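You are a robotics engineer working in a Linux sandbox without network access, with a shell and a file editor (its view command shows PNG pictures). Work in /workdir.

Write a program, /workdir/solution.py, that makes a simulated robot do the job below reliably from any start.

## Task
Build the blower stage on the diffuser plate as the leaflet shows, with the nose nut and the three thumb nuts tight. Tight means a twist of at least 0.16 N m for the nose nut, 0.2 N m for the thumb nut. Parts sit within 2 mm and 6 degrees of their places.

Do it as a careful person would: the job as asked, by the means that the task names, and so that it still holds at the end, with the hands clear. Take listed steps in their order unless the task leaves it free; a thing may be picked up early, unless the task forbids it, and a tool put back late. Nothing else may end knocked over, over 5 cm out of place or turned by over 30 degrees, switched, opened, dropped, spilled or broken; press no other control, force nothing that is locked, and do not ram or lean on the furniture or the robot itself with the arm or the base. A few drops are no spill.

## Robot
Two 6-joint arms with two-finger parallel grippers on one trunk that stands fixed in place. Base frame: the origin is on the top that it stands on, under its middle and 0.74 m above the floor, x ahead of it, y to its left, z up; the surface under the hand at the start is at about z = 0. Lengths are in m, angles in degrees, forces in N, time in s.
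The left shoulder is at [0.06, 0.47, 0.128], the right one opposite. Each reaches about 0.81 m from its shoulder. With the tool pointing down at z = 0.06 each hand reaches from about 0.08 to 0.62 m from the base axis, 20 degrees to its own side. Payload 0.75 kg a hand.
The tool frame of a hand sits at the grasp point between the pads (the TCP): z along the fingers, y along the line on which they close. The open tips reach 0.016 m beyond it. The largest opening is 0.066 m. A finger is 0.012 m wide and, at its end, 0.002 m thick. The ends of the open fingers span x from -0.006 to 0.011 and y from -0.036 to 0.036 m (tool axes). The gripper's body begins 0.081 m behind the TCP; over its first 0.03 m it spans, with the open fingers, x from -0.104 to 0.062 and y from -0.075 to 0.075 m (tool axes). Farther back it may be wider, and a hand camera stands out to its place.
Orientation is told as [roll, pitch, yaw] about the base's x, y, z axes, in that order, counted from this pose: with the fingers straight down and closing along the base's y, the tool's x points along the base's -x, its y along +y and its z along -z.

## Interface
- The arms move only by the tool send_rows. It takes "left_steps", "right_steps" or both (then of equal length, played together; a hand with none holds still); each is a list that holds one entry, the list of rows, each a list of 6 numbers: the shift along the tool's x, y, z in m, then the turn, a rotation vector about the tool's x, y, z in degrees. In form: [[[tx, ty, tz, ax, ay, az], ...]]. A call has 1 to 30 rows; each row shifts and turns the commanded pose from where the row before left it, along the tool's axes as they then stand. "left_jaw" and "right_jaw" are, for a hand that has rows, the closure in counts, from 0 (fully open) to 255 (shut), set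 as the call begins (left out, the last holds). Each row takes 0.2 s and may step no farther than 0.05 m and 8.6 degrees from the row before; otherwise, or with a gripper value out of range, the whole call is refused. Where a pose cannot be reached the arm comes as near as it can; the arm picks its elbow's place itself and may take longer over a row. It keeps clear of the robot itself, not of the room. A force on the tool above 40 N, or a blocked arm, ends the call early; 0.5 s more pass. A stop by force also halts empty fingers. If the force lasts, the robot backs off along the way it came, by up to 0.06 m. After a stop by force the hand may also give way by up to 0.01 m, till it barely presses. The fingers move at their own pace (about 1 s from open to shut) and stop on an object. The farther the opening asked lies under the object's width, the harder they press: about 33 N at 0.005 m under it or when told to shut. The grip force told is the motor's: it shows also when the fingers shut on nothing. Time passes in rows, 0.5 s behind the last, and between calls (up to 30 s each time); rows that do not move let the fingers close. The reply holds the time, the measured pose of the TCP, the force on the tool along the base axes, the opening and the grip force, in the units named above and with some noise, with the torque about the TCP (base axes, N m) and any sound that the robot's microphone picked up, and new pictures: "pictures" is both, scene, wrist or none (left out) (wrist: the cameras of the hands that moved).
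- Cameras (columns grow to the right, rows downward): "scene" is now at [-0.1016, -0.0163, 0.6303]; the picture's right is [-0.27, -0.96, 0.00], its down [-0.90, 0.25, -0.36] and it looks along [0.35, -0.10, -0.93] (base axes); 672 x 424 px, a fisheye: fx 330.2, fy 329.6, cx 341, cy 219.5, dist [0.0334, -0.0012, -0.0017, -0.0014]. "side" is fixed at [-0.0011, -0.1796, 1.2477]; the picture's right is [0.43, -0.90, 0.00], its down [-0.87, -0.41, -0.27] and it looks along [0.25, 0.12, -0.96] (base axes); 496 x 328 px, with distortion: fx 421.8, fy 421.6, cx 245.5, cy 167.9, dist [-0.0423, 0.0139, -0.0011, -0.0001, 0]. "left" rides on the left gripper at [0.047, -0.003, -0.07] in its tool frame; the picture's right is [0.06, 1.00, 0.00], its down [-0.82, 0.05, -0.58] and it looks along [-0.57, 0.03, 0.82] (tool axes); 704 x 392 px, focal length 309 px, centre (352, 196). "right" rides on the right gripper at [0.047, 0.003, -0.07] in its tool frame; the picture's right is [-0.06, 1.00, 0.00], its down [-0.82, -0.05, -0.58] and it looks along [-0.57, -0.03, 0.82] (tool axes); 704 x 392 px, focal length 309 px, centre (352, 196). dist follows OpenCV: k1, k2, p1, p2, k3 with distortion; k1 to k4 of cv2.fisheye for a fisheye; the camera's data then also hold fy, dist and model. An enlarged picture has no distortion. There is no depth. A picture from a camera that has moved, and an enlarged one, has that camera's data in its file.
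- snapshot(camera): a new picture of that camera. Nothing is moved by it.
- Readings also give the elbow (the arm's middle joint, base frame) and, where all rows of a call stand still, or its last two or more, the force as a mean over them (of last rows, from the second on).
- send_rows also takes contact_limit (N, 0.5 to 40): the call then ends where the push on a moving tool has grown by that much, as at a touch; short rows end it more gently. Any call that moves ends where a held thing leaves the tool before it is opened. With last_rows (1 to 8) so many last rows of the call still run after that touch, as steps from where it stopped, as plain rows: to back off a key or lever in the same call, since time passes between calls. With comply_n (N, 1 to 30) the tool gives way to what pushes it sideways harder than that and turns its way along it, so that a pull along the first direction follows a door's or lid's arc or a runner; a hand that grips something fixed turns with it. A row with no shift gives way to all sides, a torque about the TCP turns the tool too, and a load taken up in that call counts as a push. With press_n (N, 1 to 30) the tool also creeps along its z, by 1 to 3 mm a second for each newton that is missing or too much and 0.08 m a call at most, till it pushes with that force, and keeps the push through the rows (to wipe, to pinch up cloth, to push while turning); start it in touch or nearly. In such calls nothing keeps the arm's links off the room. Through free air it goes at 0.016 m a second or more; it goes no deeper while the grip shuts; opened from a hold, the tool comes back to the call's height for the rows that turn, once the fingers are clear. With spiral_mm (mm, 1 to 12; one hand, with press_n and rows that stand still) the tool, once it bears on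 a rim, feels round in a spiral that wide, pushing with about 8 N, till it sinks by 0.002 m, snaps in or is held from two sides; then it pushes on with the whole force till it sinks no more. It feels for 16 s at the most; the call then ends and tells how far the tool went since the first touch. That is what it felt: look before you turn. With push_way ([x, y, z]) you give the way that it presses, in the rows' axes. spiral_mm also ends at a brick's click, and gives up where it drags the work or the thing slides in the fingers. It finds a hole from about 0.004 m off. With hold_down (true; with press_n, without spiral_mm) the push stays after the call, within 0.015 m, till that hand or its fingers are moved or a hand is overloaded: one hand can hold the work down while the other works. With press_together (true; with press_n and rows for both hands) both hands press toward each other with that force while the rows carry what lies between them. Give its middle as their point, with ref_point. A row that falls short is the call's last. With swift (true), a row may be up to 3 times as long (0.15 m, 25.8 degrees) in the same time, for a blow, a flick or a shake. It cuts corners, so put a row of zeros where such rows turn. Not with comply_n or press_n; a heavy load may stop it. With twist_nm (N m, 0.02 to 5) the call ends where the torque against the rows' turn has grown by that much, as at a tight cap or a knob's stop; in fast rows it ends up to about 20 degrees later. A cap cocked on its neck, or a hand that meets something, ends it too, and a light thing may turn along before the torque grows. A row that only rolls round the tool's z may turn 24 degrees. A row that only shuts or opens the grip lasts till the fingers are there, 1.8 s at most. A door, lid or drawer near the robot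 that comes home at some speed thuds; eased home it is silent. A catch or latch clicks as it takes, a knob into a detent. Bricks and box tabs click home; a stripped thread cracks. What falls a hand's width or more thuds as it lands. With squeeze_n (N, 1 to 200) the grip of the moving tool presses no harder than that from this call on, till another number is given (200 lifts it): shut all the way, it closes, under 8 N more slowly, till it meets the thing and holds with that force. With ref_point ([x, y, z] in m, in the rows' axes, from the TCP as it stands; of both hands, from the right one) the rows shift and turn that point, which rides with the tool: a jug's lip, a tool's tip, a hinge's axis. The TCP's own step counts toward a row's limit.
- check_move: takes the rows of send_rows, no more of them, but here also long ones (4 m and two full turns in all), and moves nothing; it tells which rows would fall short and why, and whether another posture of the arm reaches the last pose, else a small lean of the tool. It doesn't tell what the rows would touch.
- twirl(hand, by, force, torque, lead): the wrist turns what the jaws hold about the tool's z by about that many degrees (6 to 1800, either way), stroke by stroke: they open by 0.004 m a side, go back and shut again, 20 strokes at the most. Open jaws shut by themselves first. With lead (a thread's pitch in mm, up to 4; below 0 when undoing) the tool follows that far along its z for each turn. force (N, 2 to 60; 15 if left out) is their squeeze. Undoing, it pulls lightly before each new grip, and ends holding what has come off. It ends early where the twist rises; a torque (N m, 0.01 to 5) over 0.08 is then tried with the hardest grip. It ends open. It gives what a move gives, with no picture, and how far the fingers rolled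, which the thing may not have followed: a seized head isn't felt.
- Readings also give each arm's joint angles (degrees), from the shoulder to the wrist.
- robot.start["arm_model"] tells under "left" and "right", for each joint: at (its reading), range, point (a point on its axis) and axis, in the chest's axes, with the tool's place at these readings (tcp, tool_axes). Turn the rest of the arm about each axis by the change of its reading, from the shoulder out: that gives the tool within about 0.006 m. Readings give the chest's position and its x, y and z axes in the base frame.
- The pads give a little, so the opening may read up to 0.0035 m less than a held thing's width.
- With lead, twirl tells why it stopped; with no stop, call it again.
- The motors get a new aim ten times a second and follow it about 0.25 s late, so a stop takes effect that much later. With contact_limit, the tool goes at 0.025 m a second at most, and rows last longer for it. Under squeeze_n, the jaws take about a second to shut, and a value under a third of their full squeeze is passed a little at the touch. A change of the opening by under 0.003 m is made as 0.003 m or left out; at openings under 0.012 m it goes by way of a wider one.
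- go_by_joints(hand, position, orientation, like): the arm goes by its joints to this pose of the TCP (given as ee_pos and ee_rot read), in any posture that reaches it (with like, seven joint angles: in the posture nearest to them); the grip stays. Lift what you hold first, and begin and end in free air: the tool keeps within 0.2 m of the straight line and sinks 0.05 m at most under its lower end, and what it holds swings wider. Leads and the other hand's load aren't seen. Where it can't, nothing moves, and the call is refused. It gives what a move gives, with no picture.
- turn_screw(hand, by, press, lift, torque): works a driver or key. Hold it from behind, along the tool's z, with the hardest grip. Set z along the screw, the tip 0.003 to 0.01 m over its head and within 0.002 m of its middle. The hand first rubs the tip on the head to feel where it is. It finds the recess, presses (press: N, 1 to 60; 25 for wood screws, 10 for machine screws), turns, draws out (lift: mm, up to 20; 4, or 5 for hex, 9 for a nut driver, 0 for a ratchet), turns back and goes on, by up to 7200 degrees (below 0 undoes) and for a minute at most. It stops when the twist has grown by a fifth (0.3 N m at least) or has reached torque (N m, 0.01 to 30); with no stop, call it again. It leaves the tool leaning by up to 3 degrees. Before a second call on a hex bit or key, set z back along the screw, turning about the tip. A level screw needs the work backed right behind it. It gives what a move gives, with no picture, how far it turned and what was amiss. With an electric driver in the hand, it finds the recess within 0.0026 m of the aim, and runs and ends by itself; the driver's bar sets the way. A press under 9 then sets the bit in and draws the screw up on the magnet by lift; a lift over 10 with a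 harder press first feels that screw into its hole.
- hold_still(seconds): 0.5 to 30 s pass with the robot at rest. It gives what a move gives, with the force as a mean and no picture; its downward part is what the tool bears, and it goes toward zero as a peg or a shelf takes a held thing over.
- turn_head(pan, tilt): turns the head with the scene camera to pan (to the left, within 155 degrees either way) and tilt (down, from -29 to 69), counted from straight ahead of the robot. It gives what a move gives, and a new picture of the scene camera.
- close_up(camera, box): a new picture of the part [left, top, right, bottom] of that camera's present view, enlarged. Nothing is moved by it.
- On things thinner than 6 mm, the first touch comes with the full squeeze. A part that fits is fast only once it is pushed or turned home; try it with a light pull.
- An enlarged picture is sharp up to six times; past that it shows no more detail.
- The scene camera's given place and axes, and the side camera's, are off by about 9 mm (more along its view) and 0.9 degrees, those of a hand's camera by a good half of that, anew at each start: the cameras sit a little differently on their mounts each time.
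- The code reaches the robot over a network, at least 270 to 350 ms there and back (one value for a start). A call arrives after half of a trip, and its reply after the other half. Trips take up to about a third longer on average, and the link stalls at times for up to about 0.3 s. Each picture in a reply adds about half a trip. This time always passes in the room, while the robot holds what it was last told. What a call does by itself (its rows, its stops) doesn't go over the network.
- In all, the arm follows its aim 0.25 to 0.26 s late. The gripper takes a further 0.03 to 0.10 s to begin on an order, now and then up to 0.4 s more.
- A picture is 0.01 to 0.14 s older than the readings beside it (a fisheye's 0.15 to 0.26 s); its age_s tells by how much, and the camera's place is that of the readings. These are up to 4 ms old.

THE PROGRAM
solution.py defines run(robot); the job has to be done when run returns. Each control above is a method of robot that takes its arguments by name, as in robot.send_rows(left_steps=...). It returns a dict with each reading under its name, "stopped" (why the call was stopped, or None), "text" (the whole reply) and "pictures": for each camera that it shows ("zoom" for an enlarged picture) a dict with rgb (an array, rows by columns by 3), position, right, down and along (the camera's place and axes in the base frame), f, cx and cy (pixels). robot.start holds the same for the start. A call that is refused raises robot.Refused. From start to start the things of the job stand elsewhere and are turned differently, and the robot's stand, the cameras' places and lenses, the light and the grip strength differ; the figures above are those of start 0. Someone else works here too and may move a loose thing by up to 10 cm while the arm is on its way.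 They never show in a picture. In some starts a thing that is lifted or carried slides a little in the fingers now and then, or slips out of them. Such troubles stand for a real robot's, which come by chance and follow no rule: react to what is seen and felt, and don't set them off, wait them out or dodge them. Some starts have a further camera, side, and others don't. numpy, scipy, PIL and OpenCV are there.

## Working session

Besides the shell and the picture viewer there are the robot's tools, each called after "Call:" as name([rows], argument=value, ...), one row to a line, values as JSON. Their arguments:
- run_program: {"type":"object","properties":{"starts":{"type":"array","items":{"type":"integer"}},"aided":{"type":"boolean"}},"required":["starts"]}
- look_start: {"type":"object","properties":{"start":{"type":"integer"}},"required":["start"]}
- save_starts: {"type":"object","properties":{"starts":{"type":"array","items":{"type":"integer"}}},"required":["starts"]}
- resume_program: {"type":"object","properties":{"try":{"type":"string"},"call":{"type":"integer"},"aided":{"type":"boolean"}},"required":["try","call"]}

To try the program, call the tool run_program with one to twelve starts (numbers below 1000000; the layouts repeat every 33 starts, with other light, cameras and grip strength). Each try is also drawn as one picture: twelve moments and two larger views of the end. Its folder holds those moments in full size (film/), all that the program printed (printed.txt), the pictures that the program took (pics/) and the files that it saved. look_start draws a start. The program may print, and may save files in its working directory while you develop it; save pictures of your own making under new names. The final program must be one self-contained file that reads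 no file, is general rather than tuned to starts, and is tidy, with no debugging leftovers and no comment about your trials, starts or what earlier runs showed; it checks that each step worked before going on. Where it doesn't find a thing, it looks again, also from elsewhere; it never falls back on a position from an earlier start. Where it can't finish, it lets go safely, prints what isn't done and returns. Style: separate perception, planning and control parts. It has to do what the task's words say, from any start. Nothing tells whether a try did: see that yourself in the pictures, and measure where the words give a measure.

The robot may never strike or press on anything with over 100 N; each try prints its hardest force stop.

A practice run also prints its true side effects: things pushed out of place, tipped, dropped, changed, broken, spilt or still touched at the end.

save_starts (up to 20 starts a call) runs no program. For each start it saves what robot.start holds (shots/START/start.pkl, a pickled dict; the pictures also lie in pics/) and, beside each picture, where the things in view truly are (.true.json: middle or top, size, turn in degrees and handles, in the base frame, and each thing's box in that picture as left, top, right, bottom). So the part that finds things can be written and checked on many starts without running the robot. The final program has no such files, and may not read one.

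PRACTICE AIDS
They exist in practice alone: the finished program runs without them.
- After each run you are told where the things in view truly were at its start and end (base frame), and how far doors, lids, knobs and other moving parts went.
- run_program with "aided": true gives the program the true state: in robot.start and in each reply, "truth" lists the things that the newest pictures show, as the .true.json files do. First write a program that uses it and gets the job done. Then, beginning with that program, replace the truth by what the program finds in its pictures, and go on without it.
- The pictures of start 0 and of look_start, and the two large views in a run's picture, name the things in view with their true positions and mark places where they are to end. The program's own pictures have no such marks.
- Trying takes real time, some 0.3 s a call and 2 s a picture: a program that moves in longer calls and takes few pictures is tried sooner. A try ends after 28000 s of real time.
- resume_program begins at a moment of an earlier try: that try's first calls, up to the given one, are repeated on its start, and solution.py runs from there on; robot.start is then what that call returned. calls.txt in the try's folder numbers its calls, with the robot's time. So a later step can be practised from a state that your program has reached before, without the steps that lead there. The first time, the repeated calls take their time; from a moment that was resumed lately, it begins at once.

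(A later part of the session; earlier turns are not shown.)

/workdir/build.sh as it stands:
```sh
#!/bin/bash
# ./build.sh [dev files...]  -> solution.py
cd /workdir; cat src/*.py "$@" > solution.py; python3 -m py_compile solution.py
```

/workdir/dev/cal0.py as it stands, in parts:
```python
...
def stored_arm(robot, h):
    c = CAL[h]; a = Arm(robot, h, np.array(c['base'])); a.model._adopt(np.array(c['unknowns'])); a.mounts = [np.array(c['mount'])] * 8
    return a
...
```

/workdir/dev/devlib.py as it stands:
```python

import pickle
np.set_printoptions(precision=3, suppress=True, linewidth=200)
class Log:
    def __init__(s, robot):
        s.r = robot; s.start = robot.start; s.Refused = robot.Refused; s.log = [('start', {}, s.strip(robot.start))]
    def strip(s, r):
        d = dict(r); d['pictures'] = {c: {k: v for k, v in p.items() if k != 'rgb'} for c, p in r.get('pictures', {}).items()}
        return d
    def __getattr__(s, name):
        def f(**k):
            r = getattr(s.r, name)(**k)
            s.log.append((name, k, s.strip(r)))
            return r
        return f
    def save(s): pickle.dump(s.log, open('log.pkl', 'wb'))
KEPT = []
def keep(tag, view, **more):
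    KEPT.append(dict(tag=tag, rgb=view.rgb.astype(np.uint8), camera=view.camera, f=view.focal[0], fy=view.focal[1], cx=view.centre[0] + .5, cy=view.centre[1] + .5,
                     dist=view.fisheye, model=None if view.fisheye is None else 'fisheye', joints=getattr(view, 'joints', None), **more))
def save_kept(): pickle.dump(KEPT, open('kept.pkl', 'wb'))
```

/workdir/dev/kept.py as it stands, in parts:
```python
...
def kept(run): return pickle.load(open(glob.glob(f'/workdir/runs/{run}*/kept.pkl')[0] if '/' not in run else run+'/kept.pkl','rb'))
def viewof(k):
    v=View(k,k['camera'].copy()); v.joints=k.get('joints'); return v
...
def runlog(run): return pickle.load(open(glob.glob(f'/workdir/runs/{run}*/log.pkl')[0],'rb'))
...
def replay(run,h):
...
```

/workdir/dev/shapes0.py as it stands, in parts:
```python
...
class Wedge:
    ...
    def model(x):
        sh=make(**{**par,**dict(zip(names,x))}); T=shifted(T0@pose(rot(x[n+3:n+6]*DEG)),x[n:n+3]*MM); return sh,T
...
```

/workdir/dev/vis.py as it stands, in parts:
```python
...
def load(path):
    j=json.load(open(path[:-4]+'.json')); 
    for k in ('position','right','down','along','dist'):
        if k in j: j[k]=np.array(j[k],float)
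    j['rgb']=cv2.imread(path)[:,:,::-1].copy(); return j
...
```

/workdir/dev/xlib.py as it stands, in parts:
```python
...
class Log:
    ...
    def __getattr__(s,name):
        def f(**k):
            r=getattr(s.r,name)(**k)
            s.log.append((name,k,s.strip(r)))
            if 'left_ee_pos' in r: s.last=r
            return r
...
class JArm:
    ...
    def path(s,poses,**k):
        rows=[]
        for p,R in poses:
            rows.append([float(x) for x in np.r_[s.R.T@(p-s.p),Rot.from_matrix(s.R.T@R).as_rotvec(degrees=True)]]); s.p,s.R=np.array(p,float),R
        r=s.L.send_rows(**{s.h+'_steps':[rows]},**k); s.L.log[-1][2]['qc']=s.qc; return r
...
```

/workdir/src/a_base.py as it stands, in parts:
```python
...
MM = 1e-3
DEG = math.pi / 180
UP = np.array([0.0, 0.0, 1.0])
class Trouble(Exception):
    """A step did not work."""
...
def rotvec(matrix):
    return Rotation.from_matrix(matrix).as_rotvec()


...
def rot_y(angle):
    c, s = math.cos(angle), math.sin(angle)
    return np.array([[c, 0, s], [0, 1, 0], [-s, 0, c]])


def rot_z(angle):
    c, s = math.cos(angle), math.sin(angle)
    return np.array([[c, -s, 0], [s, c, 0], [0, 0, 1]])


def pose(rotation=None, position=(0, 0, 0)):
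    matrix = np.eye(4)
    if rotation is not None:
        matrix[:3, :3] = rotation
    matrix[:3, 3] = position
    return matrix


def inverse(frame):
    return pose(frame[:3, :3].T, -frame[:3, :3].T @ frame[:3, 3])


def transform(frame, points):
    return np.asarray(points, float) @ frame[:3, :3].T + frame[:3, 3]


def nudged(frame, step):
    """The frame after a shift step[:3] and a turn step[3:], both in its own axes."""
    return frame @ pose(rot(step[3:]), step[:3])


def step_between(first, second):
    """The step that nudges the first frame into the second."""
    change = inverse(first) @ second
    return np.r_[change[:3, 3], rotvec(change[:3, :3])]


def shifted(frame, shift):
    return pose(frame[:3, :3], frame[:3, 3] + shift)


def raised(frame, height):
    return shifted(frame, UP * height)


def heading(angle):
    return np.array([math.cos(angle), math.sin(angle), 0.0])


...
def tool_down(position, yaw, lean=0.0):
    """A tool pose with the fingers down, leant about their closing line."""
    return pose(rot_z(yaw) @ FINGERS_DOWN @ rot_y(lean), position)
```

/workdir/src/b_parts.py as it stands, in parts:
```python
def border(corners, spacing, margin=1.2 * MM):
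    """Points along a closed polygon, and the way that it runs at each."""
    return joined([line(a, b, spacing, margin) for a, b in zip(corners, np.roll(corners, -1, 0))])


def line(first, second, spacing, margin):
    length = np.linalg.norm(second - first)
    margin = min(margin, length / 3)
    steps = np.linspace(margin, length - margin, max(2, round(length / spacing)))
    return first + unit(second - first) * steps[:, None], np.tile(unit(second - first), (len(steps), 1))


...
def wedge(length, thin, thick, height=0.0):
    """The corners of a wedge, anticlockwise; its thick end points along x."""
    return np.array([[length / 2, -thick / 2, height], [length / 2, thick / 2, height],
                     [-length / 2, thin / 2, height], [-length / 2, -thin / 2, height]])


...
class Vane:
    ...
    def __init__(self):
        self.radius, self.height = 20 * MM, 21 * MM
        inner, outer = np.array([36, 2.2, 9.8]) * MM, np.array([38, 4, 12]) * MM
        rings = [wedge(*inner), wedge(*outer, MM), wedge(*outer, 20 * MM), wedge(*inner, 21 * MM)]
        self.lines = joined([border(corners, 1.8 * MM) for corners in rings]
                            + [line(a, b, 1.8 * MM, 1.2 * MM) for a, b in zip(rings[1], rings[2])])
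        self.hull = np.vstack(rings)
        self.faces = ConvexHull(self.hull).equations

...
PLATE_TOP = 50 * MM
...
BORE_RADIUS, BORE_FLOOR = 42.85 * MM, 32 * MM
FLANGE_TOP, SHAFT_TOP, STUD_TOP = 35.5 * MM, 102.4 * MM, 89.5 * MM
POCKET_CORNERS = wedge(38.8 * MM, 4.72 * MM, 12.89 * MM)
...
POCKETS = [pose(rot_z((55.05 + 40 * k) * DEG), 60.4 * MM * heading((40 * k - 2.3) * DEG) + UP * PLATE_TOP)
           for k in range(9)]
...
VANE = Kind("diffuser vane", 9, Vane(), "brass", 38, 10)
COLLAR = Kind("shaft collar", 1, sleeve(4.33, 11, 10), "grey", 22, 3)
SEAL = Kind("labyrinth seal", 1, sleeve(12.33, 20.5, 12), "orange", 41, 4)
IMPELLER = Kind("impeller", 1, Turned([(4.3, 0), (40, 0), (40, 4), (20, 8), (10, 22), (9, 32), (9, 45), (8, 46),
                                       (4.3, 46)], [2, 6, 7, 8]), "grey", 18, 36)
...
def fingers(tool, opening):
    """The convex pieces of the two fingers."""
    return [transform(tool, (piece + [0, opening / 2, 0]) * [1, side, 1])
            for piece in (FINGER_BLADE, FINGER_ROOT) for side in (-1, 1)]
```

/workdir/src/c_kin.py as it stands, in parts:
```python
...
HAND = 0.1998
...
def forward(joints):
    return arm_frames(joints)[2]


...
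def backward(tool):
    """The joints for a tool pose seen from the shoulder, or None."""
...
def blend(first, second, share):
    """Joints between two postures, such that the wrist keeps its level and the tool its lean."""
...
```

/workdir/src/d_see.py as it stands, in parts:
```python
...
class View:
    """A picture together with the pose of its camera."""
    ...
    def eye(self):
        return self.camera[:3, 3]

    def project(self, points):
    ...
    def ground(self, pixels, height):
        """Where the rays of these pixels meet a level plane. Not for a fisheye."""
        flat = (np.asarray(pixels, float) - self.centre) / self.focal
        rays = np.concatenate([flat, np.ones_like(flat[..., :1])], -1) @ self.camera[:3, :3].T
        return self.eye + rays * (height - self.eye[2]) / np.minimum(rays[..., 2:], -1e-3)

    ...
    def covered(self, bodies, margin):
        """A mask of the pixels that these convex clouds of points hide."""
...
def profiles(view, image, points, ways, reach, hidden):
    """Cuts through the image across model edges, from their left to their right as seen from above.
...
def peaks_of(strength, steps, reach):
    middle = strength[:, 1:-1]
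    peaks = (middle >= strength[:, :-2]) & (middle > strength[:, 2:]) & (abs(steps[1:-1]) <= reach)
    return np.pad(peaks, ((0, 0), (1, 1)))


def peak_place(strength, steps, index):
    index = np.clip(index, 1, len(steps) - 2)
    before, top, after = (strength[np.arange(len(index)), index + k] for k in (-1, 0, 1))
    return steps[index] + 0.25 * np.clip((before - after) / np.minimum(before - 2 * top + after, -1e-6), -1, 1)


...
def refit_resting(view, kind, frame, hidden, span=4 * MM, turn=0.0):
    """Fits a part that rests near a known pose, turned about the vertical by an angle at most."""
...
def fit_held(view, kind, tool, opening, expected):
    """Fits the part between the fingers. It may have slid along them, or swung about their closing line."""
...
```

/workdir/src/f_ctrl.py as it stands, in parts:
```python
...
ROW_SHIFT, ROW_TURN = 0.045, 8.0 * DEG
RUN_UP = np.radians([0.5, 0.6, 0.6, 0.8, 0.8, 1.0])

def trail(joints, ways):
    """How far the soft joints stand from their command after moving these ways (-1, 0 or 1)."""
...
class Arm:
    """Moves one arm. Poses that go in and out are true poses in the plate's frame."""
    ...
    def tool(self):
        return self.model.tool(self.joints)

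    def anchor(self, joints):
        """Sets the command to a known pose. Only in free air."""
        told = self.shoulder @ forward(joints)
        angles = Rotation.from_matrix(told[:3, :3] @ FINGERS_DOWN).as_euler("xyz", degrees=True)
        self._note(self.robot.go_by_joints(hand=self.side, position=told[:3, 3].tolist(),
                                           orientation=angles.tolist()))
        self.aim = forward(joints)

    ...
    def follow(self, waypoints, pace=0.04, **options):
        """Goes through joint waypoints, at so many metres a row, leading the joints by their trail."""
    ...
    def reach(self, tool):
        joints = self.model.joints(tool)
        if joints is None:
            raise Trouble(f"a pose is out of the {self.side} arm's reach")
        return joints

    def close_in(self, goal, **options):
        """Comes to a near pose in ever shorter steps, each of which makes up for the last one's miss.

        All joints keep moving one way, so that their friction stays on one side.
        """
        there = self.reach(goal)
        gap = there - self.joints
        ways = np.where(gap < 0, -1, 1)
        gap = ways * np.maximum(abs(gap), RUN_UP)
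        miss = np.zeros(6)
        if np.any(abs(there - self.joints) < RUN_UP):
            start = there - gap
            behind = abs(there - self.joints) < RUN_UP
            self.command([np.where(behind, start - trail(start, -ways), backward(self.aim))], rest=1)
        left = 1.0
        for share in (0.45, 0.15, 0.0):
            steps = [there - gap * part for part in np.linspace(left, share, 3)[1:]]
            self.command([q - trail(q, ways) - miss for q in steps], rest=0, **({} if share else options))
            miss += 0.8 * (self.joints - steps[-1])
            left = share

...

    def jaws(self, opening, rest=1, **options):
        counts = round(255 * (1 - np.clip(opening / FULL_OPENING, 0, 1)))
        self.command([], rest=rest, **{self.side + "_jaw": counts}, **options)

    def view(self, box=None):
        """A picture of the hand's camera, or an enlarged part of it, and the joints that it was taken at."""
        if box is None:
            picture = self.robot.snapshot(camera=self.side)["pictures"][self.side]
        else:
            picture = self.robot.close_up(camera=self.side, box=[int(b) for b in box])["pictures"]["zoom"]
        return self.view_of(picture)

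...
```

View /workdir/v/a.png

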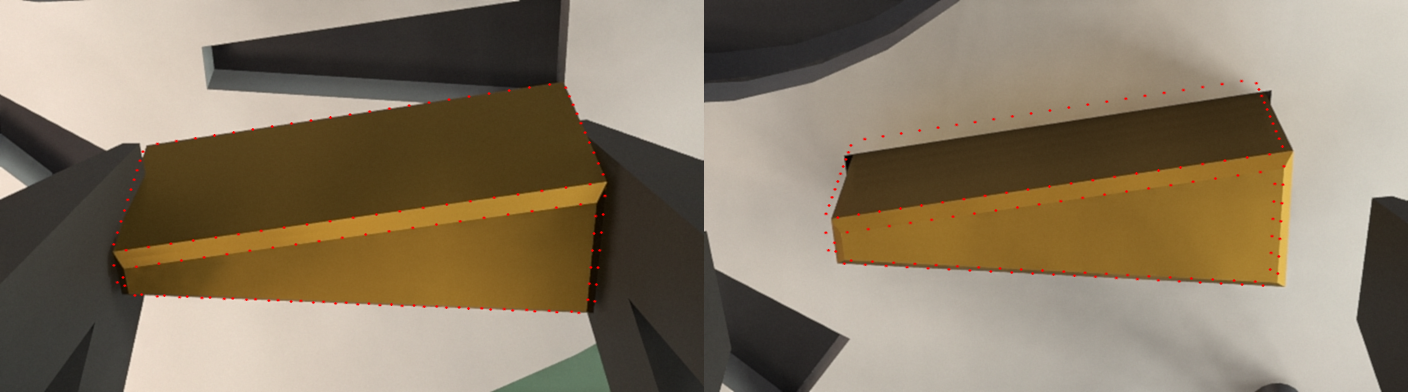

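```bash
cd /workdir && python3 - <<'EOF'
s=open('src/b_parts.py').read()
s=s.replace("""np.array([36, 2.2, 9.8]) * MM""","""np.array([36.3, 2.35, 10]) * MM""").replace("wedge(*outer, MM), wedge(*outer, 20 * MM)","wedge(*outer, 1.25 * MM), wedge(*outer, 19.75 * MM)")
open('src/b_parts.py','w').write(s)
EOF
cat > /tmp/an.py <<'EOF'
exec(open('/workdir/dev/kept.py').read())
K=kept('016')
ims=[]
for k,p in zip(K[2:18],[6,6,5,4,3,5,6,6,5,5,6,6,5,5,6,6]):
    v=viewof(k); P=POCKETS[p]; pts,ways=border(transform(P,POCKET_CORNERS),.5*MM,.6*MM)
    hid=v.covered(fingers(k['tool'],k['opening'])+[transform(k['frame'],VANE.shape.hull)],6)
    px,across,steps,slope,free=profiles(v,v.rgb.mean(2),pts,ways,12,hid)
    pk=peaks_of(slope,steps,12)&(slope>np.maximum(4,.4*slope.max(1))[:,None]); ok=free&pk.any(1)
    last=len(steps)-1-np.argmax(pk[:,::-1],1); off=peak_place(slope,steps,last)
    e=v.ground(px+across*off[:,None],PLATE_TOP)-pts; e=e@P[:3,:3]; w=ways@P[:3,:3]
    out=[]
    for name,m,ax in (('thick',w[:,1]>.9,0),('+y',w[:,0]<-.9,1),('thin',w[:,1]<-.9,0),('-y',w[:,0]>.9,1)):
        m=m&ok; out.append(f'{name} {np.median(e[m,ax])/MM:.2f}' if m.sum()>2 else '')
    print(p,out,'h',((k['frame'][2,3]-PLATE_TOP)/MM).round(1), np.degrees(k['joints'][3:]).round(0))
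EOF
python3 /tmp/an.py; head -c 1500 shots/0/pics/000_scene.true.json
```

```text
6 ['thick 0.19', '', 'thin -0.03', '-y 0.16'] h 29.5 [   2.   78. -140.]
6 ['thick 0.37', '+y 0.18', 'thin 0.17', '-y 0.16'] h 20.8 [   2.   73. -140.]
5 ['thick -0.13', '+y 0.49', 'thin -0.25', ''] h 13.3 [  1.  76. -95.]
4 ['thick 0.11', '+y 0.29', 'thin 0.00', '-y 0.22'] h 14.7 [  2.  85. -54.]
3 ['thick 0.12', '+y 0.03', 'thin 0.07', '-y -0.04'] h 12.0 [  3.  98. -16.]
5 ['thick 0.06', '+y 0.55', 'thin -0.03', '-y 0.47'] h 21.0 [  2.  77. -95.]
6 ['thick -0.01', '+y 0.40', 'thin -0.13', ''] h 15.2 [   2.   72. -140.]
6 ['thick 0.32', '+y 0.32', 'thin 0.18', '-y 0.31'] h 19.1 [   2.   72. -140.]
5 ['thick -0.07', '+y 0.31', 'thin -0.13', '-y 0.22'] h 17.6 [  2.  77. -95.]
5 ['thick -0.01', '+y 0.54', 'thin -0.08', ''] h 13.9 [  2.  77. -95.]
6 ['thick 0.02', '+y 0.50', 'thin -0.11', ''] h 13.5 [   2.   72. -140.]
6 ['thick 0.34', '+y 0.41', 'thin 0.24', '-y 0.41'] h 20.0 [   2.   73. -140.]
5 ['thick -0.04', '+y 0.25', 'thin -0.23', '-y 0.13'] h 18.8 [  2.  77. -95.]
5 ['thick 0.03', '+y 0.29', 'thin -0.05', '-y 0.21'] h 20.8 [  1.  77. -95.]
6 ['thick 0.35', '+y 0.32', 'thin 0.19', ''] h 15.6 [   2.   72. -140.]
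6 ['thick 0.22', '+y 0.46', 'thin 0.12', '-y 0.43'] h 18.6 [   2.   72. -140.]
{"time_s": 0.0, "things": [{"name": "diffuser vane", "centre": [0.275, 0.259, 0.011], "size": [0.038, 0.012, 0.021], "yaw": 97.0, "tilt": 0, "foot_top_z": [0.0, 0.021], "box": [167, 191, 186, 203]}, {"name": "diffuser vane", "centre": [0.163, -0.071, 0.011], "size": [0.038, 0.012, 0.021], "yaw": 149.0, "tilt": 0, "foot_top_z": [0.0, 0.021], "box": [328, 192, 337, 212]}, {"name": "diffuser vane", "centre": [0.205, 0.182, 0.011], "size": [0.038, 0.012, 0.021], "yaw": 92.0, "tilt": 0, "foot_top_z": [0.0, 0.021], "box": [201, 210, 221, 222]}, {"name": "diffuser vane", "centre": [0.257, 0.445, 0.011], "size": [0.038, 0.012, 0.021], "yaw": -103.0, "tilt": 0, "foot_top_z": [0.0, 0.021], "box": [100, 221, 118, 228]}, {"name": "diffuser vane", "centre": [0.059, 0.068, 0.011], "size": [0.038, 0.012, 0.021], "yaw": -85.0, "tilt": 0, "foot_top_z": [0.0, 0.021], "box": [266, 261, 287, 275]}, {"name": "diffuser vane", "centre": [0.218, 0.232, 0.011], "size": [0.038, 0.012, 0.021], "yaw": -6.0, "tilt": 0, "foot_top_z": [0.0, 0.021], "box": [184, 206, 193, 226]}, {"name": "diffuser vane", "centre": [0.209, 0.397, 0.011], "size": [0.038, 0.012, 0.021], "yaw": 137.0, "tilt": 0, "foot_top_z": [0.0, 0.021], "box": [118, 230, 133, 249]}, {"name": "diffuser vane", "centre": [0.436, -0.143, 0.011], "size": [0.038, 0.012, 0.021], "yaw": -77.0, "tilt": 0, "foot_top_z": [0.0, 0.021], "box": [324, 90, 340, 102]}, {"name": "diffuser vane", "centre": [0.086, 0.226, 0.011], "size": [0.038, 0.012, 0.021], 
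```

```bash
cd /workdir
python3 - <<'EOF'
s=open('/workdir/src/f_ctrl.py').read()
a=s.index("    def close_in("); b=s.index("    def jaws(")
s=s[:a]+'''    def lever(self):
        """How far the tool stands out from the shoulder."""
        return np.linalg.norm(forward(self.joints)[:2, 3])

    def resting(self):
        """The command at which no joint is driven against its friction."""
        return self.joints - trail(self.joints, np.zeros(6))

    def solve(self, held, goal, free):
        """Changes the free joints so as to bring a held frame to the goal's place and heading."""
        def miss(joints):
            frame = self.model.tool(joints) @ held
            turn = rotvec(frame[:3, :3] @ goal[:3, :3].T)[2]
            return np.r_[frame[:3, 3] - goal[:3, 3], turn * 20 * MM][[2] if free == SHOULDER else slice(4)]

        joints = self.joints.copy()
        for _ in range(3):
            errors = miss(joints)
            slopes = np.stack([(miss(joints + step) - errors) / 1e-5 for step in np.eye(6)[free] * 1e-5], 1)
            joints[free] -= np.linalg.lstsq(slopes, errors, rcond=None)[0]
        return joints

    def line_up(self, held, goal, tolerance):
        """Trims the wrist till the shoulder alone would bring a held frame to the goal."""
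        limits = np.array([1, 1, 4]) * tolerance / HAND
        command, lead = self.resting(), np.full(3, 0.12 * DEG)
        for _ in range(12):
            before = self.joints[3:]
            errors = self.solve(held, goal, SHOULDER + WRIST)[3:] - before
            off = abs(errors) > limits
            if not off.any():
                return
            if abs(errors).max() > 8 * DEG:
                raise Trouble(f"the {self.side} arm is not where it was sent")
            command[3:] = before + off * (errors + np.sign(errors) * lead)
            self.command([command], rest=0)
            lead = np.where(off & (abs(self.joints[3:] - before) < 0.1 * DEG), lead + 0.08 * DEG, 0.12 * DEG)

    def sink(self, held, height, slack, force):
        """Lowers a held frame by the shoulder alone, to within some slack of a height or till it bears a force.

        Gives the height reached.
        """
        command, overdrive = self.resting(), -np.inf
        limit = force * self.lever() / SHOULDER_STIFFNESS
        for attempt in range(12):
            frame = self.tool @ held
            if frame[2, 3] < height + slack or overdrive > limit:
                break
            edge = trail(self.joints, np.ones(6))[1]
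            wanted = self.solve(held, raised(frame, height - frame[2, 3]), SHOULDER)[1] - edge
            first = command.copy()
            first[1] = max(command[1], self.joints[1] - edge)
            command[1] = wanted if attempt == 0 else first[1] + np.clip(wanted - first[1], 0.17 * DEG, 0.35 * DEG)
            count = max(1, math.ceil((command[1] - first[1]) / (0.65 * DEG)))
            self.command([first + (command - first) * (row + 1) / count for row in range(count)], rest=0)
            overdrive = command[1] - (self.joints[1] - edge)
        return (self.tool @ held)[2, 3]

    def slide(self, goal, pace=0.015, **options):
        """Moves the tool along a straight line."""
        start = self.tool
        step = step_between(start, goal)
        count = max(1, math.ceil(np.linalg.norm(step[:3]) / 0.03))
        self.follow([self.reach(nudged(start, step * (k + 1) / count)) for k in range(count)], pace, **options)

'''+s[b:]
s=s.replace("RUN_UP = np.radians([0.5, 0.6, 0.6, 0.8, 0.8, 1.0])","SHOULDER, WRIST = [1], [3, 4, 5]\nSHOULDER_STIFFNESS = 300.0")
open('/workdir/src/f_ctrl.py','w').write(s)
EOF
cat > dev/xhelp.py <<'EOF'

PINCH = np.array([3.8, 0, 13]) * MM
def grip_of(kind, lean=0.0, yaw=0.0):
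    T = tool_down(np.zeros(3), yaw, lean)
    return inverse(shifted(T, UP * (kind.tips + (2.5 + 3 * abs(math.sin(lean))) * MM) - T[:3, :3] @ PINCH))
def back(T, d): return nudged(T, [0, 0, -d, 0, 0, 0])
def over(a, T, z=.16):
    up = raised(a.tool, max(0, z - a.tool[2, 3]))
    while a.model.joints(up) is None and up[2, 3] > a.tool[2, 3]: up = raised(up, -.01)
    top = raised(T, max(0, z - T[2, 3]))
    while a.model.joints(top) is None and top[2, 3] > T[2, 3]: top = raised(top, -.01)
    a.follow([q for q in (a.model.joints(up), a.model.joints(top)) if q is not None] + [a.reach(T)], rest=1)
def zoom_on(a, kind, held):
    v = View(dict(rgb=np.zeros((2, 2, 3)), f=309.2, cx=352, cy=196), a.tool @ a.model.mount); u = v.project(transform(a.tool @ held, kind.shape.hull))
    lo, hi = u.min(0) - 22, u.max(0) + 22; hh = min(196, max((hi - lo)[1] / 2, (hi - lo)[0] / 2 * 392 / 704, 40)); w = hh * 704 / 392; c = np.clip((lo + hi) / 2, [w, hh], [704 - w, 392 - hh])
    return a.view([c[0] - w, c[1] - hh, c[0] + w, c[1] + hh])
def rel(A, B): return (step_between(A, B) / ([MM] * 3 + [DEG] * 3)).round(1)
def pick(a, kind, frame, grip, turn=0.0):
    G = frame @ inverse(grip); over(a, back(G, kind.shape.height - kind.tips + .02)); a.jaws(min(.066, kind.width + .018))
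    v = zoom_on(a, kind, inverse(a.tool) @ frame); f = refit_resting(v, kind, frame, v.covered(fingers(a.tool, a.opening), 3), span=6 * MM, turn=turn); keep('pre', v, kind=kind.name, frame=f.frame, tool=a.tool, opening=a.opening)
    F = f.frame if turn else pose(frame[:3, :3], f.frame[:3, 3]); G = F @ inverse(grip)
    a.slide(raised(G, .004), rest=0); a.line_up(np.eye(4), G, 1.0 * MM); a.sink(np.eye(4), G[2, 3], 1.2 * MM, 4)
    print(kind.name, 'pick', rel(G, a.tool), round(f.share, 2), (f.frame[:3, 3] / MM).round(1), end=' ')
    a.command([a.resting()], rest=0); a.jaws(0); held = inverse(a.tool) @ F; print(a.opening, a.reply['clock'])
    a.slide(raised(a.tool, .03), rest=0)
    return held
def measure(a, kind, held, tag='held'):
    v = zoom_on(a, kind, held); T = a.model.tool(v.joints); f = fit_held(v, kind, T, a.opening, T @ held); keep(tag, v, kind=kind.name, frame=f.frame, tool=T, opening=a.opening, prior=T @ held)
    new = inverse(T) @ f.frame; print(' held', round(f.share, 2), rel(held, new))
    return new
def hover(a, held, goal, gap):
    q = a.reach(goal @ inverse(held)); L = np.linalg.norm(forward(q)[:2, 3]); q[1] -= (gap + .012) / L
    over(a, a.model.tool(q), .19)
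def put(a, kind, held, seat, top, engage=5 * MM):
    entry = raised(seat, top - seat[2, 3]); hover(a, held, entry, .007); held = measure(a, kind, held)
    for dx, dy in ((0, 0), (1, 0), (-1, 0), (0, 1), (0, -1)):
        a.sink(held, top + .006, 1.5 * MM, 3); a.line_up(held, shifted(entry, np.array([dx, dy, -1]) * MM), .45 * MM); r0 = rel(entry, a.tool @ held)
        z = a.sink(held, top - engage, 1.5 * MM, 8); print(' try', r0[:3], rel(entry, a.tool @ held))
        if z < top - 2.5 * MM or engage < 3 * MM: break
        a.slide(raised(a.tool, .01), rest=0)
    else: raise Trouble('no entry')
    if engage < 3 * MM: return held
    if z > seat[2, 3] + .008: a.slide(raised(seat, .005) @ inverse(held), pace=.006, rest=0)
    z = a.sink(held, seat[2, 3] - 3 * MM, 1 * MM, 4); print(' seat', rel(seat, a.tool @ held))
    release(a, kind, seat)
def release(a, kind, seat):
    a.command([a.resting()], rest=0); a.jaws(min(.066, kind.width + .012)); a.slide(back(a.tool, .04), rest=1)
    keep('after', zoom_on(a, kind, inverse(a.tool) @ seat), kind=kind.name, frame=seat, tool=a.tool, opening=a.opening)
def azim(a, p): return math.atan2(p[1] - a.model.base[1, 3], p[0] - a.model.base[0, 3])
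def at(a, p, extra=0): return pose(rot_z(azim(a, p) + extra), p)
EOF
cat > dev/e10.py <<'EOF'

def main(robot):
    a = stored_arm(robot, 'left'); robot.go_by_joints(hand='right', position=[0.25, -.5, 0.25], orientation=[0, 0, 0])
    a.anchor(backward(inverse(a.shoulder) @ tool_down([0.25, .35, 0.22], 0)))
    for kind, p, z, top in ((COLLAR, (.102, .343), FLANGE_TOP, SHAFT_TOP), (SEAL, (.381, .28), BORE_FLOOR, SHAFT_TOP), (IMPELLER, (.505, .375), FLANGE_TOP + .01, SHAFT_TOP)):
        held = pick(a, kind, at(a, np.array([p[0] - .31, p[1], 0])), grip_of(kind))
        put(a, kind, held, at(a, UP * z), top)
    F = pose(rot_z(-64 * DEG) @ rot_y(90 * DEG), [.006, .308, .011])
    for yaw, lean in ((0, 0), (90, 0), (180, 0)):
        over(a, tool_down([.006, .308, .06], azim(a, F[:3, 3]) + (yaw - 60) * DEG)); keep('nose', zoom_on(a, SEAL, inverse(a.tool) @ pose(None, [.006, .308, .005])), tool=a.tool, opening=a.opening)
EOF
./build.sh dev/devlib.py dev/cal0.py dev/xhelp.py dev/e10.py
```

```text
(no output)
```

Call:
run_program(starts=[0])

```text
start 0: the program crashed; ended at 36 s after 23 calls; force stops 0; side effects: none; picture: runs/017_start0/film.png
truly, at the start (base frame, m): diffuser vane middle [0.275, 0.259, 0.011], turned 97.0 degrees; diffuser vane middle [0.163, -0.071, 0.011], turned 149.0 degrees; diffuser vane middle [0.205, 0.182, 0.011], turned 92.0 degrees; diffuser vane middle [0.257, 0.445, 0.011], turned -103.0 degrees; diffuser vane middle [0.059, 0.068, 0.011], turned -85.0 degrees; diffuser vane middle [0.218, 0.232, 0.011], turned -6.0 degrees; diffuser vane middle [0.209, 0.397, 0.011], turned 137.0 degrees; diffuser vane middle [0.436, -0.143, 0.011], turned -77.0 degrees; diffuser vane middle [0.086, 0.226, 0.011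], turned -164.0 degrees; shaft collar middle [0.102, 0.343, 0.005], turned -175.0 degrees; labyrinth seal middle [0.381, 0.28, 0.006], turned 106.0 degrees; stage impeller middle [0.505, 0.375, 0.023], turned 130.0 degrees; inlet shroud middle [0.397, -0.417, 0.023], turned -137.0 degrees; spacer sleeve middle [0.158, -0.174, 0.008], turned 70.0 degrees; spacer sleeve middle [0.087, -0.3, 0.008], turned -27.0 degrees; spacer sleeve middle [0.45, -0.068, 0.008], turned -170.0 degrees
truly, at the end (base frame, m): diffuser vane middle [0.275, 0.259, 0.011], turned 97.0 degrees; diffuser vane middle [0.163, -0.071, 0.011], turned 149.0 degrees; diffuser vane middle [0.205, 0.182, 0.011], turned 92.0 degrees; diffuser vane middle [0.257, 0.445, 0.011], turned -103.0 degrees; diffuser vane middle [0.059, 0.068, 0.011], turned -85.0 degrees; diffuser vane middle [0.218, 0.232, 0.011], turned -6.0 degrees; diffuser vane middle [0.209, 0.397, 0.011], turned 137.0 degrees; diffuser vane middle [0.436, -0.143, 0.011], turned -77.0 degrees; diffuser vane middle [0.086, 0.226, 0.011], turned -164.0 degrees; shaft collar middle [0.102, 0.343, 0.005], turned -175.0 degrees; labyrinth seal middle [0.381, 0.28, 0.006], turned 106.0 degrees; stage impeller middle [0.505, 0.375, 0.023], turned 130.0 degrees; inlet shroud middle [0.397, -0.417, 0.023], turned -137.0 degrees; spacer sleeve middle [0.158, -0.174, 0.008], turned 70.0 degrees; spacer sleeve middle [0.087, -0.3, 0.008], turned -27.0 degrees; nose nut middle [0.316, 0.308, 0.011], turned -64.0 degrees
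shaft collar pick [ 12.   -1.2 -30.5   1.1  13.3   0.8] 0.95 [-208.5  342.9    0.3] 0.0 34.0
Traceback (most recent call last):
  File "solution.py", line 898, in run
    try: main(robot)
         ~~~~^^^^^^^
  File "solution.py", line 956, in main
    put(a, kind, held, at(a, UP * z), top)
    ~~~^^^^^^^^^^^^^^^^^^^^^^^^^^^^^^^^^^^
  File "solution.py", line 934, in put
    entry = raised(seat, top - seat[2, 3]); hover(a, held, entry, .007); held = measure(a, kind, held)
                                            ~~~~~^^^^^^^^^^^^^^^^^^^^^^
  File "solution.py", line 931, in hover
    q = a.reach(goal @ inverse(held)); L = np.linalg.norm(forward(q)[:2, 3]); q[1] -= (gap + .012) / L
  File "solution.py", line 782, in reach
    raise Trouble(f"a pose is out of the {self.side} arm's reach")
<run_path>.Trouble: a pose is out of the left arm's reach
```

```bash
cd /workdir && cat > /tmp/an.py <<'EOF'
exec(open('/workdir/dev/kept.py').read())
R=replay('017','left')
def f(a): return ' '.join('%6.2f'%x for x in a)
for i,t,n,qc,q,r in R: print(i,t,n,f(np.degrees(qc)),'|',f(np.degrees(q-qc)),r['left_ee_pos'],r['stopped'])
print(R[4][5]['text'][:1200])
EOF
python3 /tmp/an.py
```

```text
3 8.8 19 -69.82 -32.99 156.82  -1.69  56.71  -1.55 |  -0.15  -0.75  -0.06   0.14   0.41  -0.17 [0.1016, 0.3426, 0.0473] None
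4 10.0 1 -69.82 -32.99 156.82  -1.69  56.71  -1.55 |  -0.03  -0.15  -0.03   0.11   0.29  -0.03 [0.1016, 0.3432, 0.0458] None
6 11.5 2 -70.05 -28.33 159.62  -1.25  49.28  -2.22 |   0.08  -4.64  -2.77  -0.33   7.19   0.53 [0.1018, 0.342, 0.0451] None
7 12.5 1 -69.98 -33.35 156.45  -1.58  51.34  -1.71 |   0.02  -2.22  -2.02  -0.12   6.14   0.07 [0.1065, 0.3279, 0.0625] None
8 13.5 1 -69.96 -33.34 156.46  -1.70  54.22  -1.64 |   0.41  -2.67  -2.25  -0.42   5.93   0.65 [0.1036, 0.3347, 0.0643] None
9 14.6 1 -69.95 -33.34 156.46  -1.65  54.50  -0.99 |   0.45  -2.64  -2.27  -0.50   6.17   0.64 [0.103, 0.3363, 0.0643] None
10 15.6 1 -69.95 -33.32 156.45  -1.61  54.52  -0.34 |   0.46  -2.72  -2.30  -0.43   6.16   0.65 [0.1034, 0.3362, 0.0646] None
11 16.6 1 -69.97 -33.32 156.45  -2.05  54.48  -1.50 |   0.27  -2.76  -2.32   0.03   6.23   0.68 [0.103, 0.336, 0.0648] None
12 17.6 1 -69.99 -33.33 156.46  -1.51  54.43  -0.85 |   0.46  -2.76  -2.37  -0.52   6.25   0.72 [0.1035, 0.3358, 0.065] None
13 18.6 1 -69.95 -33.33 156.46  -2.04  54.39  -1.53 |   0.33  -2.78  -2.40  -0.08   6.30   0.45 [0.1031, 0.3355, 0.0652] None
14 19.7 1 -69.97 -33.32 156.46  -1.60  54.35  -1.09 |   0.60  -2.71  -2.47  -0.55   6.38   0.87 [0.1037, 0.3354, 0.0654] None
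15 20.7 1 -69.94 -33.33 156.46  -2.15  54.36  -0.20 |   0.28  -2.82  -2.44   0.01   6.34   0.08 [0.103, 0.3352, 0.0655] None
16 21.7 1 -69.97 -33.33 156.44  -1.55  54.26  -1.78 |   0.54  -2.90  -2.38  -0.58   6.37   1.39 [0.1036, 0.3353, 0.0655] None
17 22.7 1 -69.95 -33.33 156.44  -2.13  54.13  -0.38 |   0.46  -2.83  -2.41  -0.12   6.47   0.19 [0.1032, 0.3349, 0.0655] None
18 23.8 1 -69.96 -33.35 156.45  -1.70  54.10  -1.50 |   0.48  -2.85  -2.49  -0.43   6.40   0.87 [0.1039, 0.3343, 0.0659] None
19 30.6 30 -69.49 -16.67 153.54  -2.12  60.51  -0.65 |   0.40  -7.59  -2.22  -0.29   6.13   0.74 [0.0968, 0.3521, 0.0512] None
20 31.6 1 -69.47 -16.01 153.53  -2.13  60.50  -0.62 |   0.38  -8.19  -2.21  -0.28   6.17   0.71 [0.0967, 0.3523, 0.0511] None
21 32.6 1 -69.08 -24.67 150.95  -2.41  66.66   0.10 |   0.21  -5.66  -1.89  -0.21   5.33   0.74 [0.0973, 0.3494, 0.0767] None
22 34.0 1 -69.08 -24.67 150.95  -2.41  66.66   0.10 |   0.20  -5.84  -2.11  -0.22   5.59   0.13 [0.0974, 0.3489, 0.0781] None
23 35.4 3 -69.09 -34.80 143.40  -2.38  80.14  -0.15 |   0.29  -3.94  -2.63  -0.30   4.25   0.72 [0.0983, 0.3456, 0.1384] None
clock: 13.5
left_ee_pos: [0.1036, 0.3347, 0.0643]
left_ee_rot: [-1.9, -1.6, -67.5]
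left_wrist_force: [-0.6, -3.1, -5.0]
left_ft_torque: [-0.15, -0.13, -0.02]
left_opening: 0.0399
left_grasp_force: 0.0
left_joint angles: [69.6, -35.9, 0.0, 154.2, 2.1, 60.1, 1.0]
left_elbow: [0.015, 0.5899, 0.4059]
right_ee_pos: [0.2511, -0.5001, 0.2462]
right_ee_rot: [0.2, 1.1, -0.1]
right_wrist_force: [2.4, 0.8, 1.9]
right_ft_torque: [0.0, 0.1, -0.04]
right_opening: 0.066
right_grasp_force: 0.1
right_joint angles: [-8.9, -30.5, 0.0, 115.0, 0.0, 96.8, -8.9]
right_elbow: [-0.04, -0.4539, 0.4171]
left joints allow a turn about the tool's z of: [170.0, -170.0]
chest position: [-0.0, -0.0, 0.128]
chest axes: [[1.0, 0.0, 0.0], [0.0, 1.0, 0.0], [0.0, 0.0, 1.0]]
head pan, tilt: [-15.6, 68.8]
```

View /workdir/runs/017_start0/film.png

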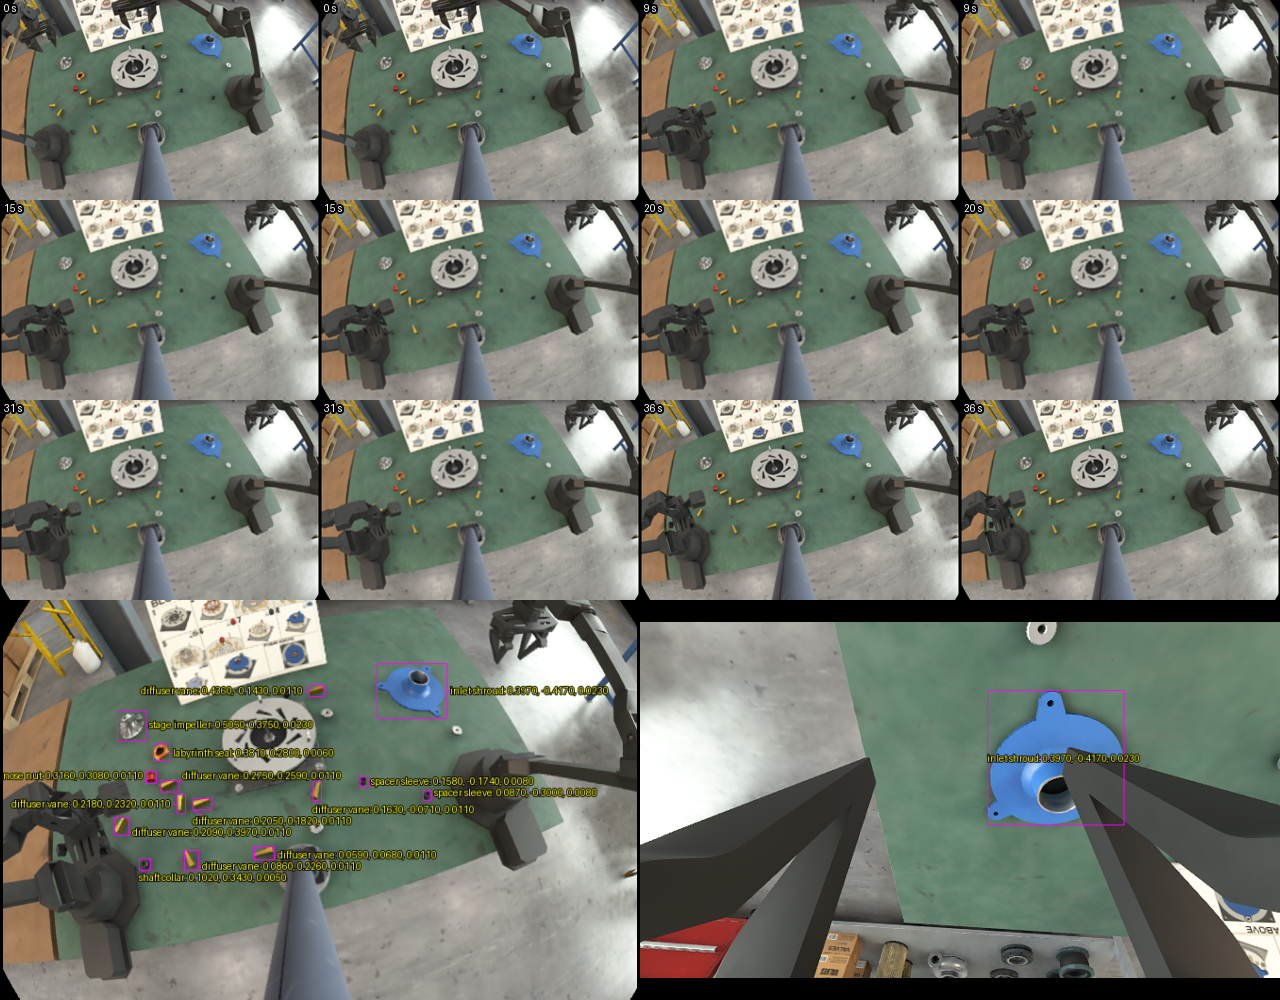

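```bash
cd /workdir && cat > /tmp/an.py <<'EOF'
exec(open('/workdir/dev/kept.py').read())
L=runlog('017')
for i in (6,7,19):
    r=L[i][2]; print([l for l in r['text'].split('\n') if not l.startswith(('left_','right_','chest','head'))], [k for k in r if not k.startswith(('left_','right_'))])
print(L[0][2]['arm_model']['left'])
P=pickle.load(open('dev/plates.pkl','rb')); print(type(P), list(P.items())[:2] if isinstance(P,dict) else P[:2])
import json
rows=[]
for s in range(33):
    seen={}
    for f in glob.glob(f'shots/{s}/pics/*.true.json'):
        for t in json.load(open(f))['things']: seen[(t['name'],tuple(t['centre']))]=t
    for (n,c),t in seen.items():
        d=min(math.hypot(c[0]-.06,c[1]-y) for y in (.47,-.47)); m=math.hypot(c[0]-.007,c[1])
        if d<.2 or m<.12: rows.append((s,n[:9],c[:2],round(d,3),round(m,3)))
print(len(rows)); print(sorted(rows,key=lambda r:r[3])[:22]); print(sorted(rows,key=lambda r:r[4])[:12])
EOF
python3 /tmp/an.py
```

```text
['clock: 11.5', "left hand out of reach, approached as far as the arm can: row 1 (row 1: the arm would meet the robot's body; short by 0.01 m and 0.0 degrees)", "left joints allow a turn about the tool's z of: [10.0, 0.0]"] ['stopped', 'text', 'clock', 'left hand out of reach, approached as far as the arm can', "left joints allow a turn about the tool's z of", 'chest position', 'chest axes', 'head pan, tilt', 'pictures']
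['clock: 12.5', "left joints allow a turn about the tool's z of: [170.0, -170.0]"] ['stopped', 'text', 'clock', "left joints allow a turn about the tool's z of", 'chest position', 'chest axes', 'head pan, tilt', 'pictures']
['clock: 30.6', "left joints allow a turn about the tool's z of: [10.0, 0.0]"] ['stopped', 'text', 'clock', "left joints allow a turn about the tool's z of", 'chest position', 'chest axes', 'head pan, tilt', 'pictures']
{'at': [26.51, 0.07, 0.0, 84.06, -0.08, 96.48, 26.41], 'range': [[-175.0, 175.0], [-104.0, 70.0], [0.0, 0.0], [2.0, 178.0], [-175.0, 175.0], [-105.0, 126.0], [-175.0, 175.0]], 'point': [[0.06, 0.47, -0.048], [0.06, 0.47, 0.0], [0.06, 0.47, 0.0], [0.1136, 0.4433, 0.3], [0.2916, 0.3545, 0.3204], [0.3806, 0.3101, 0.3307], [0.3797, 0.3107, 0.2259]], 'axis': [[0.0, 0.0, -1.0], [0.4464, 0.8948, 0.0], [0.0, 0.0, 0.0], [0.4464, 0.8948, 0.0], [-0.8901, 0.444, -0.1023], [0.4463, 0.8949, 0.0014], [0.0088, -0.006, 0.9999]], 'slides': [False, False, False, False, False, False, False], 'tcp': [0.3789, 0.3112, 0.1309], 'tool_axes': [[-1.0, 0.0008, 0.0081], [0.0008, 1.0, 0.006], [-0.008, 0.006, -1.0]]}
<class 'dict'> [(0, (array([0.311, 0.   , 0.05 ]), np.float64(-0.5355861371306457))), (1, (array([ 0.311, -0.099,  0.05 ]), np.float64(-0.6017071723504509)))]
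80
[(17, 'shaft col', (0.114, 0.359), 0.123, 0.375), (7, 'spacer sl', (0.12, -0.362), 0.124, 0.379), (1, 'spacer sl', (0.151, -0.38), 0.128, 0.406), (8, 'diffuser ', (0.068, 0.339), 0.131, 0.344), (32, 'spacer sl', (0.163, -0.388), 0.132, 0.418), (0, 'shaft col', (0.102, 0.343), 0.134, 0.356), (6, 'spacer sl', (0.158, -0.561), 0.134, 0.581), (1, 'diffuser ', (0.139, 0.359), 0.136, 0.382), (23, 'diffuser ', (0.023, 0.339), 0.136, 0.339), (11, 'spacer sl', (0.157, -0.373), 0.137, 0.402), (21, 'spacer sl', (0.171, -0.388), 0.138, 0.421), (7, 'diffuser ', (0.13, 0.35), 0.139, 0.371), (22, 'labyrinth', (0.135, 0.352), 0.14, 0.375), (15, 'spacer sl', (0.198, -0.443), 0.141, 0.482), (18, 'diffuser ', (0.198, 0.505), 0.142, 0.54), (16, 'diffuser ', (0.186, 0.396), 0.146, 0.435), (28, 'spacer sl', (0.144, -0.351), 0.146, 0.377), (31, 'spacer sl', (0.206, -0.487), 0.147, 0.526), (19, 'spacer sl', (0.183, -0.384), 0.15, 0.422), (2, 'spacer sl', (0.168, -0.365), 0.151, 0.399), (23, 'diffuser ', (0.132, 0.336), 0.152, 0.358), (12, 'spacer sl', (0.151, -0.345), 0.155, 0.374)]
[(22, 'spacer sl', (0.066, 0.023), 0.447, 0.063), (15, 'diffuser ', (0.079, -0.036), 0.434, 0.08), (29, 'diffuser ', (0.088, -0.005), 0.466, 0.081), (0, 'diffuser ', (0.059, 0.068), 0.402, 0.086), (5, 'diffuser ', (0.05, 0.079), 0.391, 0.09), (20, 'diffuser ', (0.1, 0.002), 0.47, 0.093), (32, 'spacer sl', (0.095, -0.033), 0.438, 0.094), (9, 'diffuser ', (0.094, 0.038), 0.433, 0.095), (21, 'diffuser ', (0.055, -0.083), 0.387, 0.096), (29, 'labyrinth', (0.083, 0.058), 0.413, 0.096), (5, 'shaft col', (0.089, -0.051), 0.42, 0.097), (10, 'diffuser ', (0.102, 0.018), 0.454, 0.097)]
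```

```bash
cd /workdir
cat > dev/e11.py <<'EOF'

def run(robot):
    robot = Log(robot)
    try: main(robot)
    finally: robot.save()
def main(robot):
    robot.go_by_joints(hand='right', position=[0.25, -.5, 0.25], orientation=[0, 0, 0])
    a = Arm(robot, 'left', np.eye(4)); a.anchor(backward(inverse(a.shoulder) @ tool_down([0.25, .35, 0.22], 0)))
    def probe(tag, poses):
        qs = [a.model.joints(T) for T in poses]
        if qs[0] is None: return
        poses = poses[:[q is None for q in qs + [None]].index(True)]
        q0 = backward(a.aim); path = [forward(blend(q0, qs[0], s)) for s in np.linspace(0, 1, 7)] + [inverse(a.shoulder) @ T for T in poses[1:]]
        rows = [step_between(p, q) / [1, 1, 1, DEG, DEG, DEG] for p, q in zip(path, path[1:])]
        try: r = robot.check_move(left_steps=[[x.tolist() for x in rows]])
        except robot.Refused as e: r = {'text': 'refused ' + str(e)}
        robot.log.append(('probe', dict(tag=tag, poses=poses), r['text']))
    S = np.array([.06, .47, 0])
    for az in (-50,):
      for z in (.02, .08):
        for lean in (0, 20, -20):
            for yaw in range(0, 360, 45):
                probe(('base', az, z, lean, yaw), [tool_down(S + heading(az * DEG) * (.23 - .006 * k) + UP * z, (az + yaw + 10) * DEG, lean * DEG) for k in range(24)])
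    for az in (-110, 0, 60):
        probe(('base', az, .02, 0, 0), [tool_down(S + heading(az * DEG) * (.23 - .006 * k) + UP * .02, (az + 10) * DEG, 0) for k in range(24)])
    for az in (0, 50, 90):
      for z in (.02, .12):
        for yaw in range(0, 360, 45):
            probe(('mast', az, z, 0, yaw), [tool_down(np.array([.007, 0, z]) + heading(az * DEG) * (.19 - .007 * k), yaw * DEG, 0) for k in range(24)])
EOF
./build.sh dev/devlib.py dev/e11.py
```

```text
(no output)
```

Call:
run_program(starts=[0])

```text
start 0: the program ran to its end; ended at 35 s after 99 calls; force stops 0; side effects: none; picture: runs/018_start0/film.png
truly, at the start (base frame, m): diffuser vane middle [0.275, 0.259, 0.011], turned 97.0 degrees; diffuser vane middle [0.163, -0.071, 0.011], turned 149.0 degrees; diffuser vane middle [0.205, 0.182, 0.011], turned 92.0 degrees; diffuser vane middle [0.257, 0.445, 0.011], turned -103.0 degrees; diffuser vane middle [0.059, 0.068, 0.011], turned -85.0 degrees; diffuser vane middle [0.218, 0.232, 0.011], turned -6.0 degrees; diffuser vane middle [0.209, 0.397, 0.011], turned 137.0 degrees; diffuser vane middle [0.436, -0.143, 0.011], turned -77.0 degrees; diffuser vane middle [0.086, 0.226, 0.011], turned -164.0 degrees; shaft collar middle [0.102, 0.343, 0.005], turned -175.0 degrees; labyrinth seal middle [0.381, 0.28, 0.006], turned 106.0 degrees; stage impeller middle [0.505, 0.375, 0.023], turned 130.0 degrees; inlet shroud middle [0.397, -0.417, 0.023], turned -137.0 degrees; spacer sleeve middle [0.158, -0.174, 0.008], turned 70.0 degrees; spacer sleeve middle [0.087, -0.3, 0.008], turned -27.0 degrees; spacer sleeve middle [0.45, -0.068, 0.008], turned -170.0 degrees
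truly, at the end (base frame, m): diffuser vane middle [0.275, 0.259, 0.011], turned 97.0 degrees; diffuser vane middle [0.163, -0.071, 0.011], turned 149.0 degrees; diffuser vane middle [0.205, 0.182, 0.011], turned 92.0 degrees; diffuser vane middle [0.257, 0.445, 0.011], turned -103.0 degrees; diffuser vane middle [0.059, 0.068, 0.011], turned -85.0 degrees; diffuser vane middle [0.218, 0.232, 0.011], turned -6.0 degrees; diffuser vane middle [0.209, 0.397, 0.011], turned 137.0 degrees; diffuser vane middle [0.436, -0.143, 0.011], turned -77.0 degrees; diffuser vane middle [0.086, 0.226, 0.011], turned -164.0 degrees; shaft collar middle [0.102, 0.343, 0.005], turned -175.0 degrees; labyrinth seal middle [0.381, 0.28, 0.006], turned 106.0 degrees; stage impeller middle [0.505, 0.375, 0.023], turned 130.0 degrees; inlet shroud middle [0.397, -0.417, 0.023], turned -137.0 degrees; spacer sleeve middle [0.158, -0.174, 0.008], turned 70.0 degrees; spacer sleeve middle [0.087, -0.3, 0.008], turned -27.0 degrees; nose nut middle [0.316, 0.308, 0.011], turned -64.0 degrees
```

```bash
cd /workdir && cat > /tmp/an.py <<'EOF'
exec(open('/workdir/dev/kept.py').read())
import re
L=runlog('018'); P=[x for x in L if x[0]=='probe']
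print(P[0][2]); print([x[2].keys() for x in L if x[0]=='check_move'][0]); print(P[-1][2])
EOF
python3 /tmp/an.py
```

```text
left hand would fall short: row 21, 22, 23, 24, 25, 26, 27, 28, 29 (row 21: the arm would meet the robot's body; short by 0.006 m and 0.0 degrees; no clear posture reaches the last pose from here)
dict_keys(['stopped', 'text', 'left hand would fall short', 'pictures'])
left hand would fall short: row 22, 23, 24, 25, 26, 27, 28, 29 (row 22: the arm would meet the robot's body; short by 0.007 m and 0.0 degrees; no clear posture reaches the last pose from here)
```

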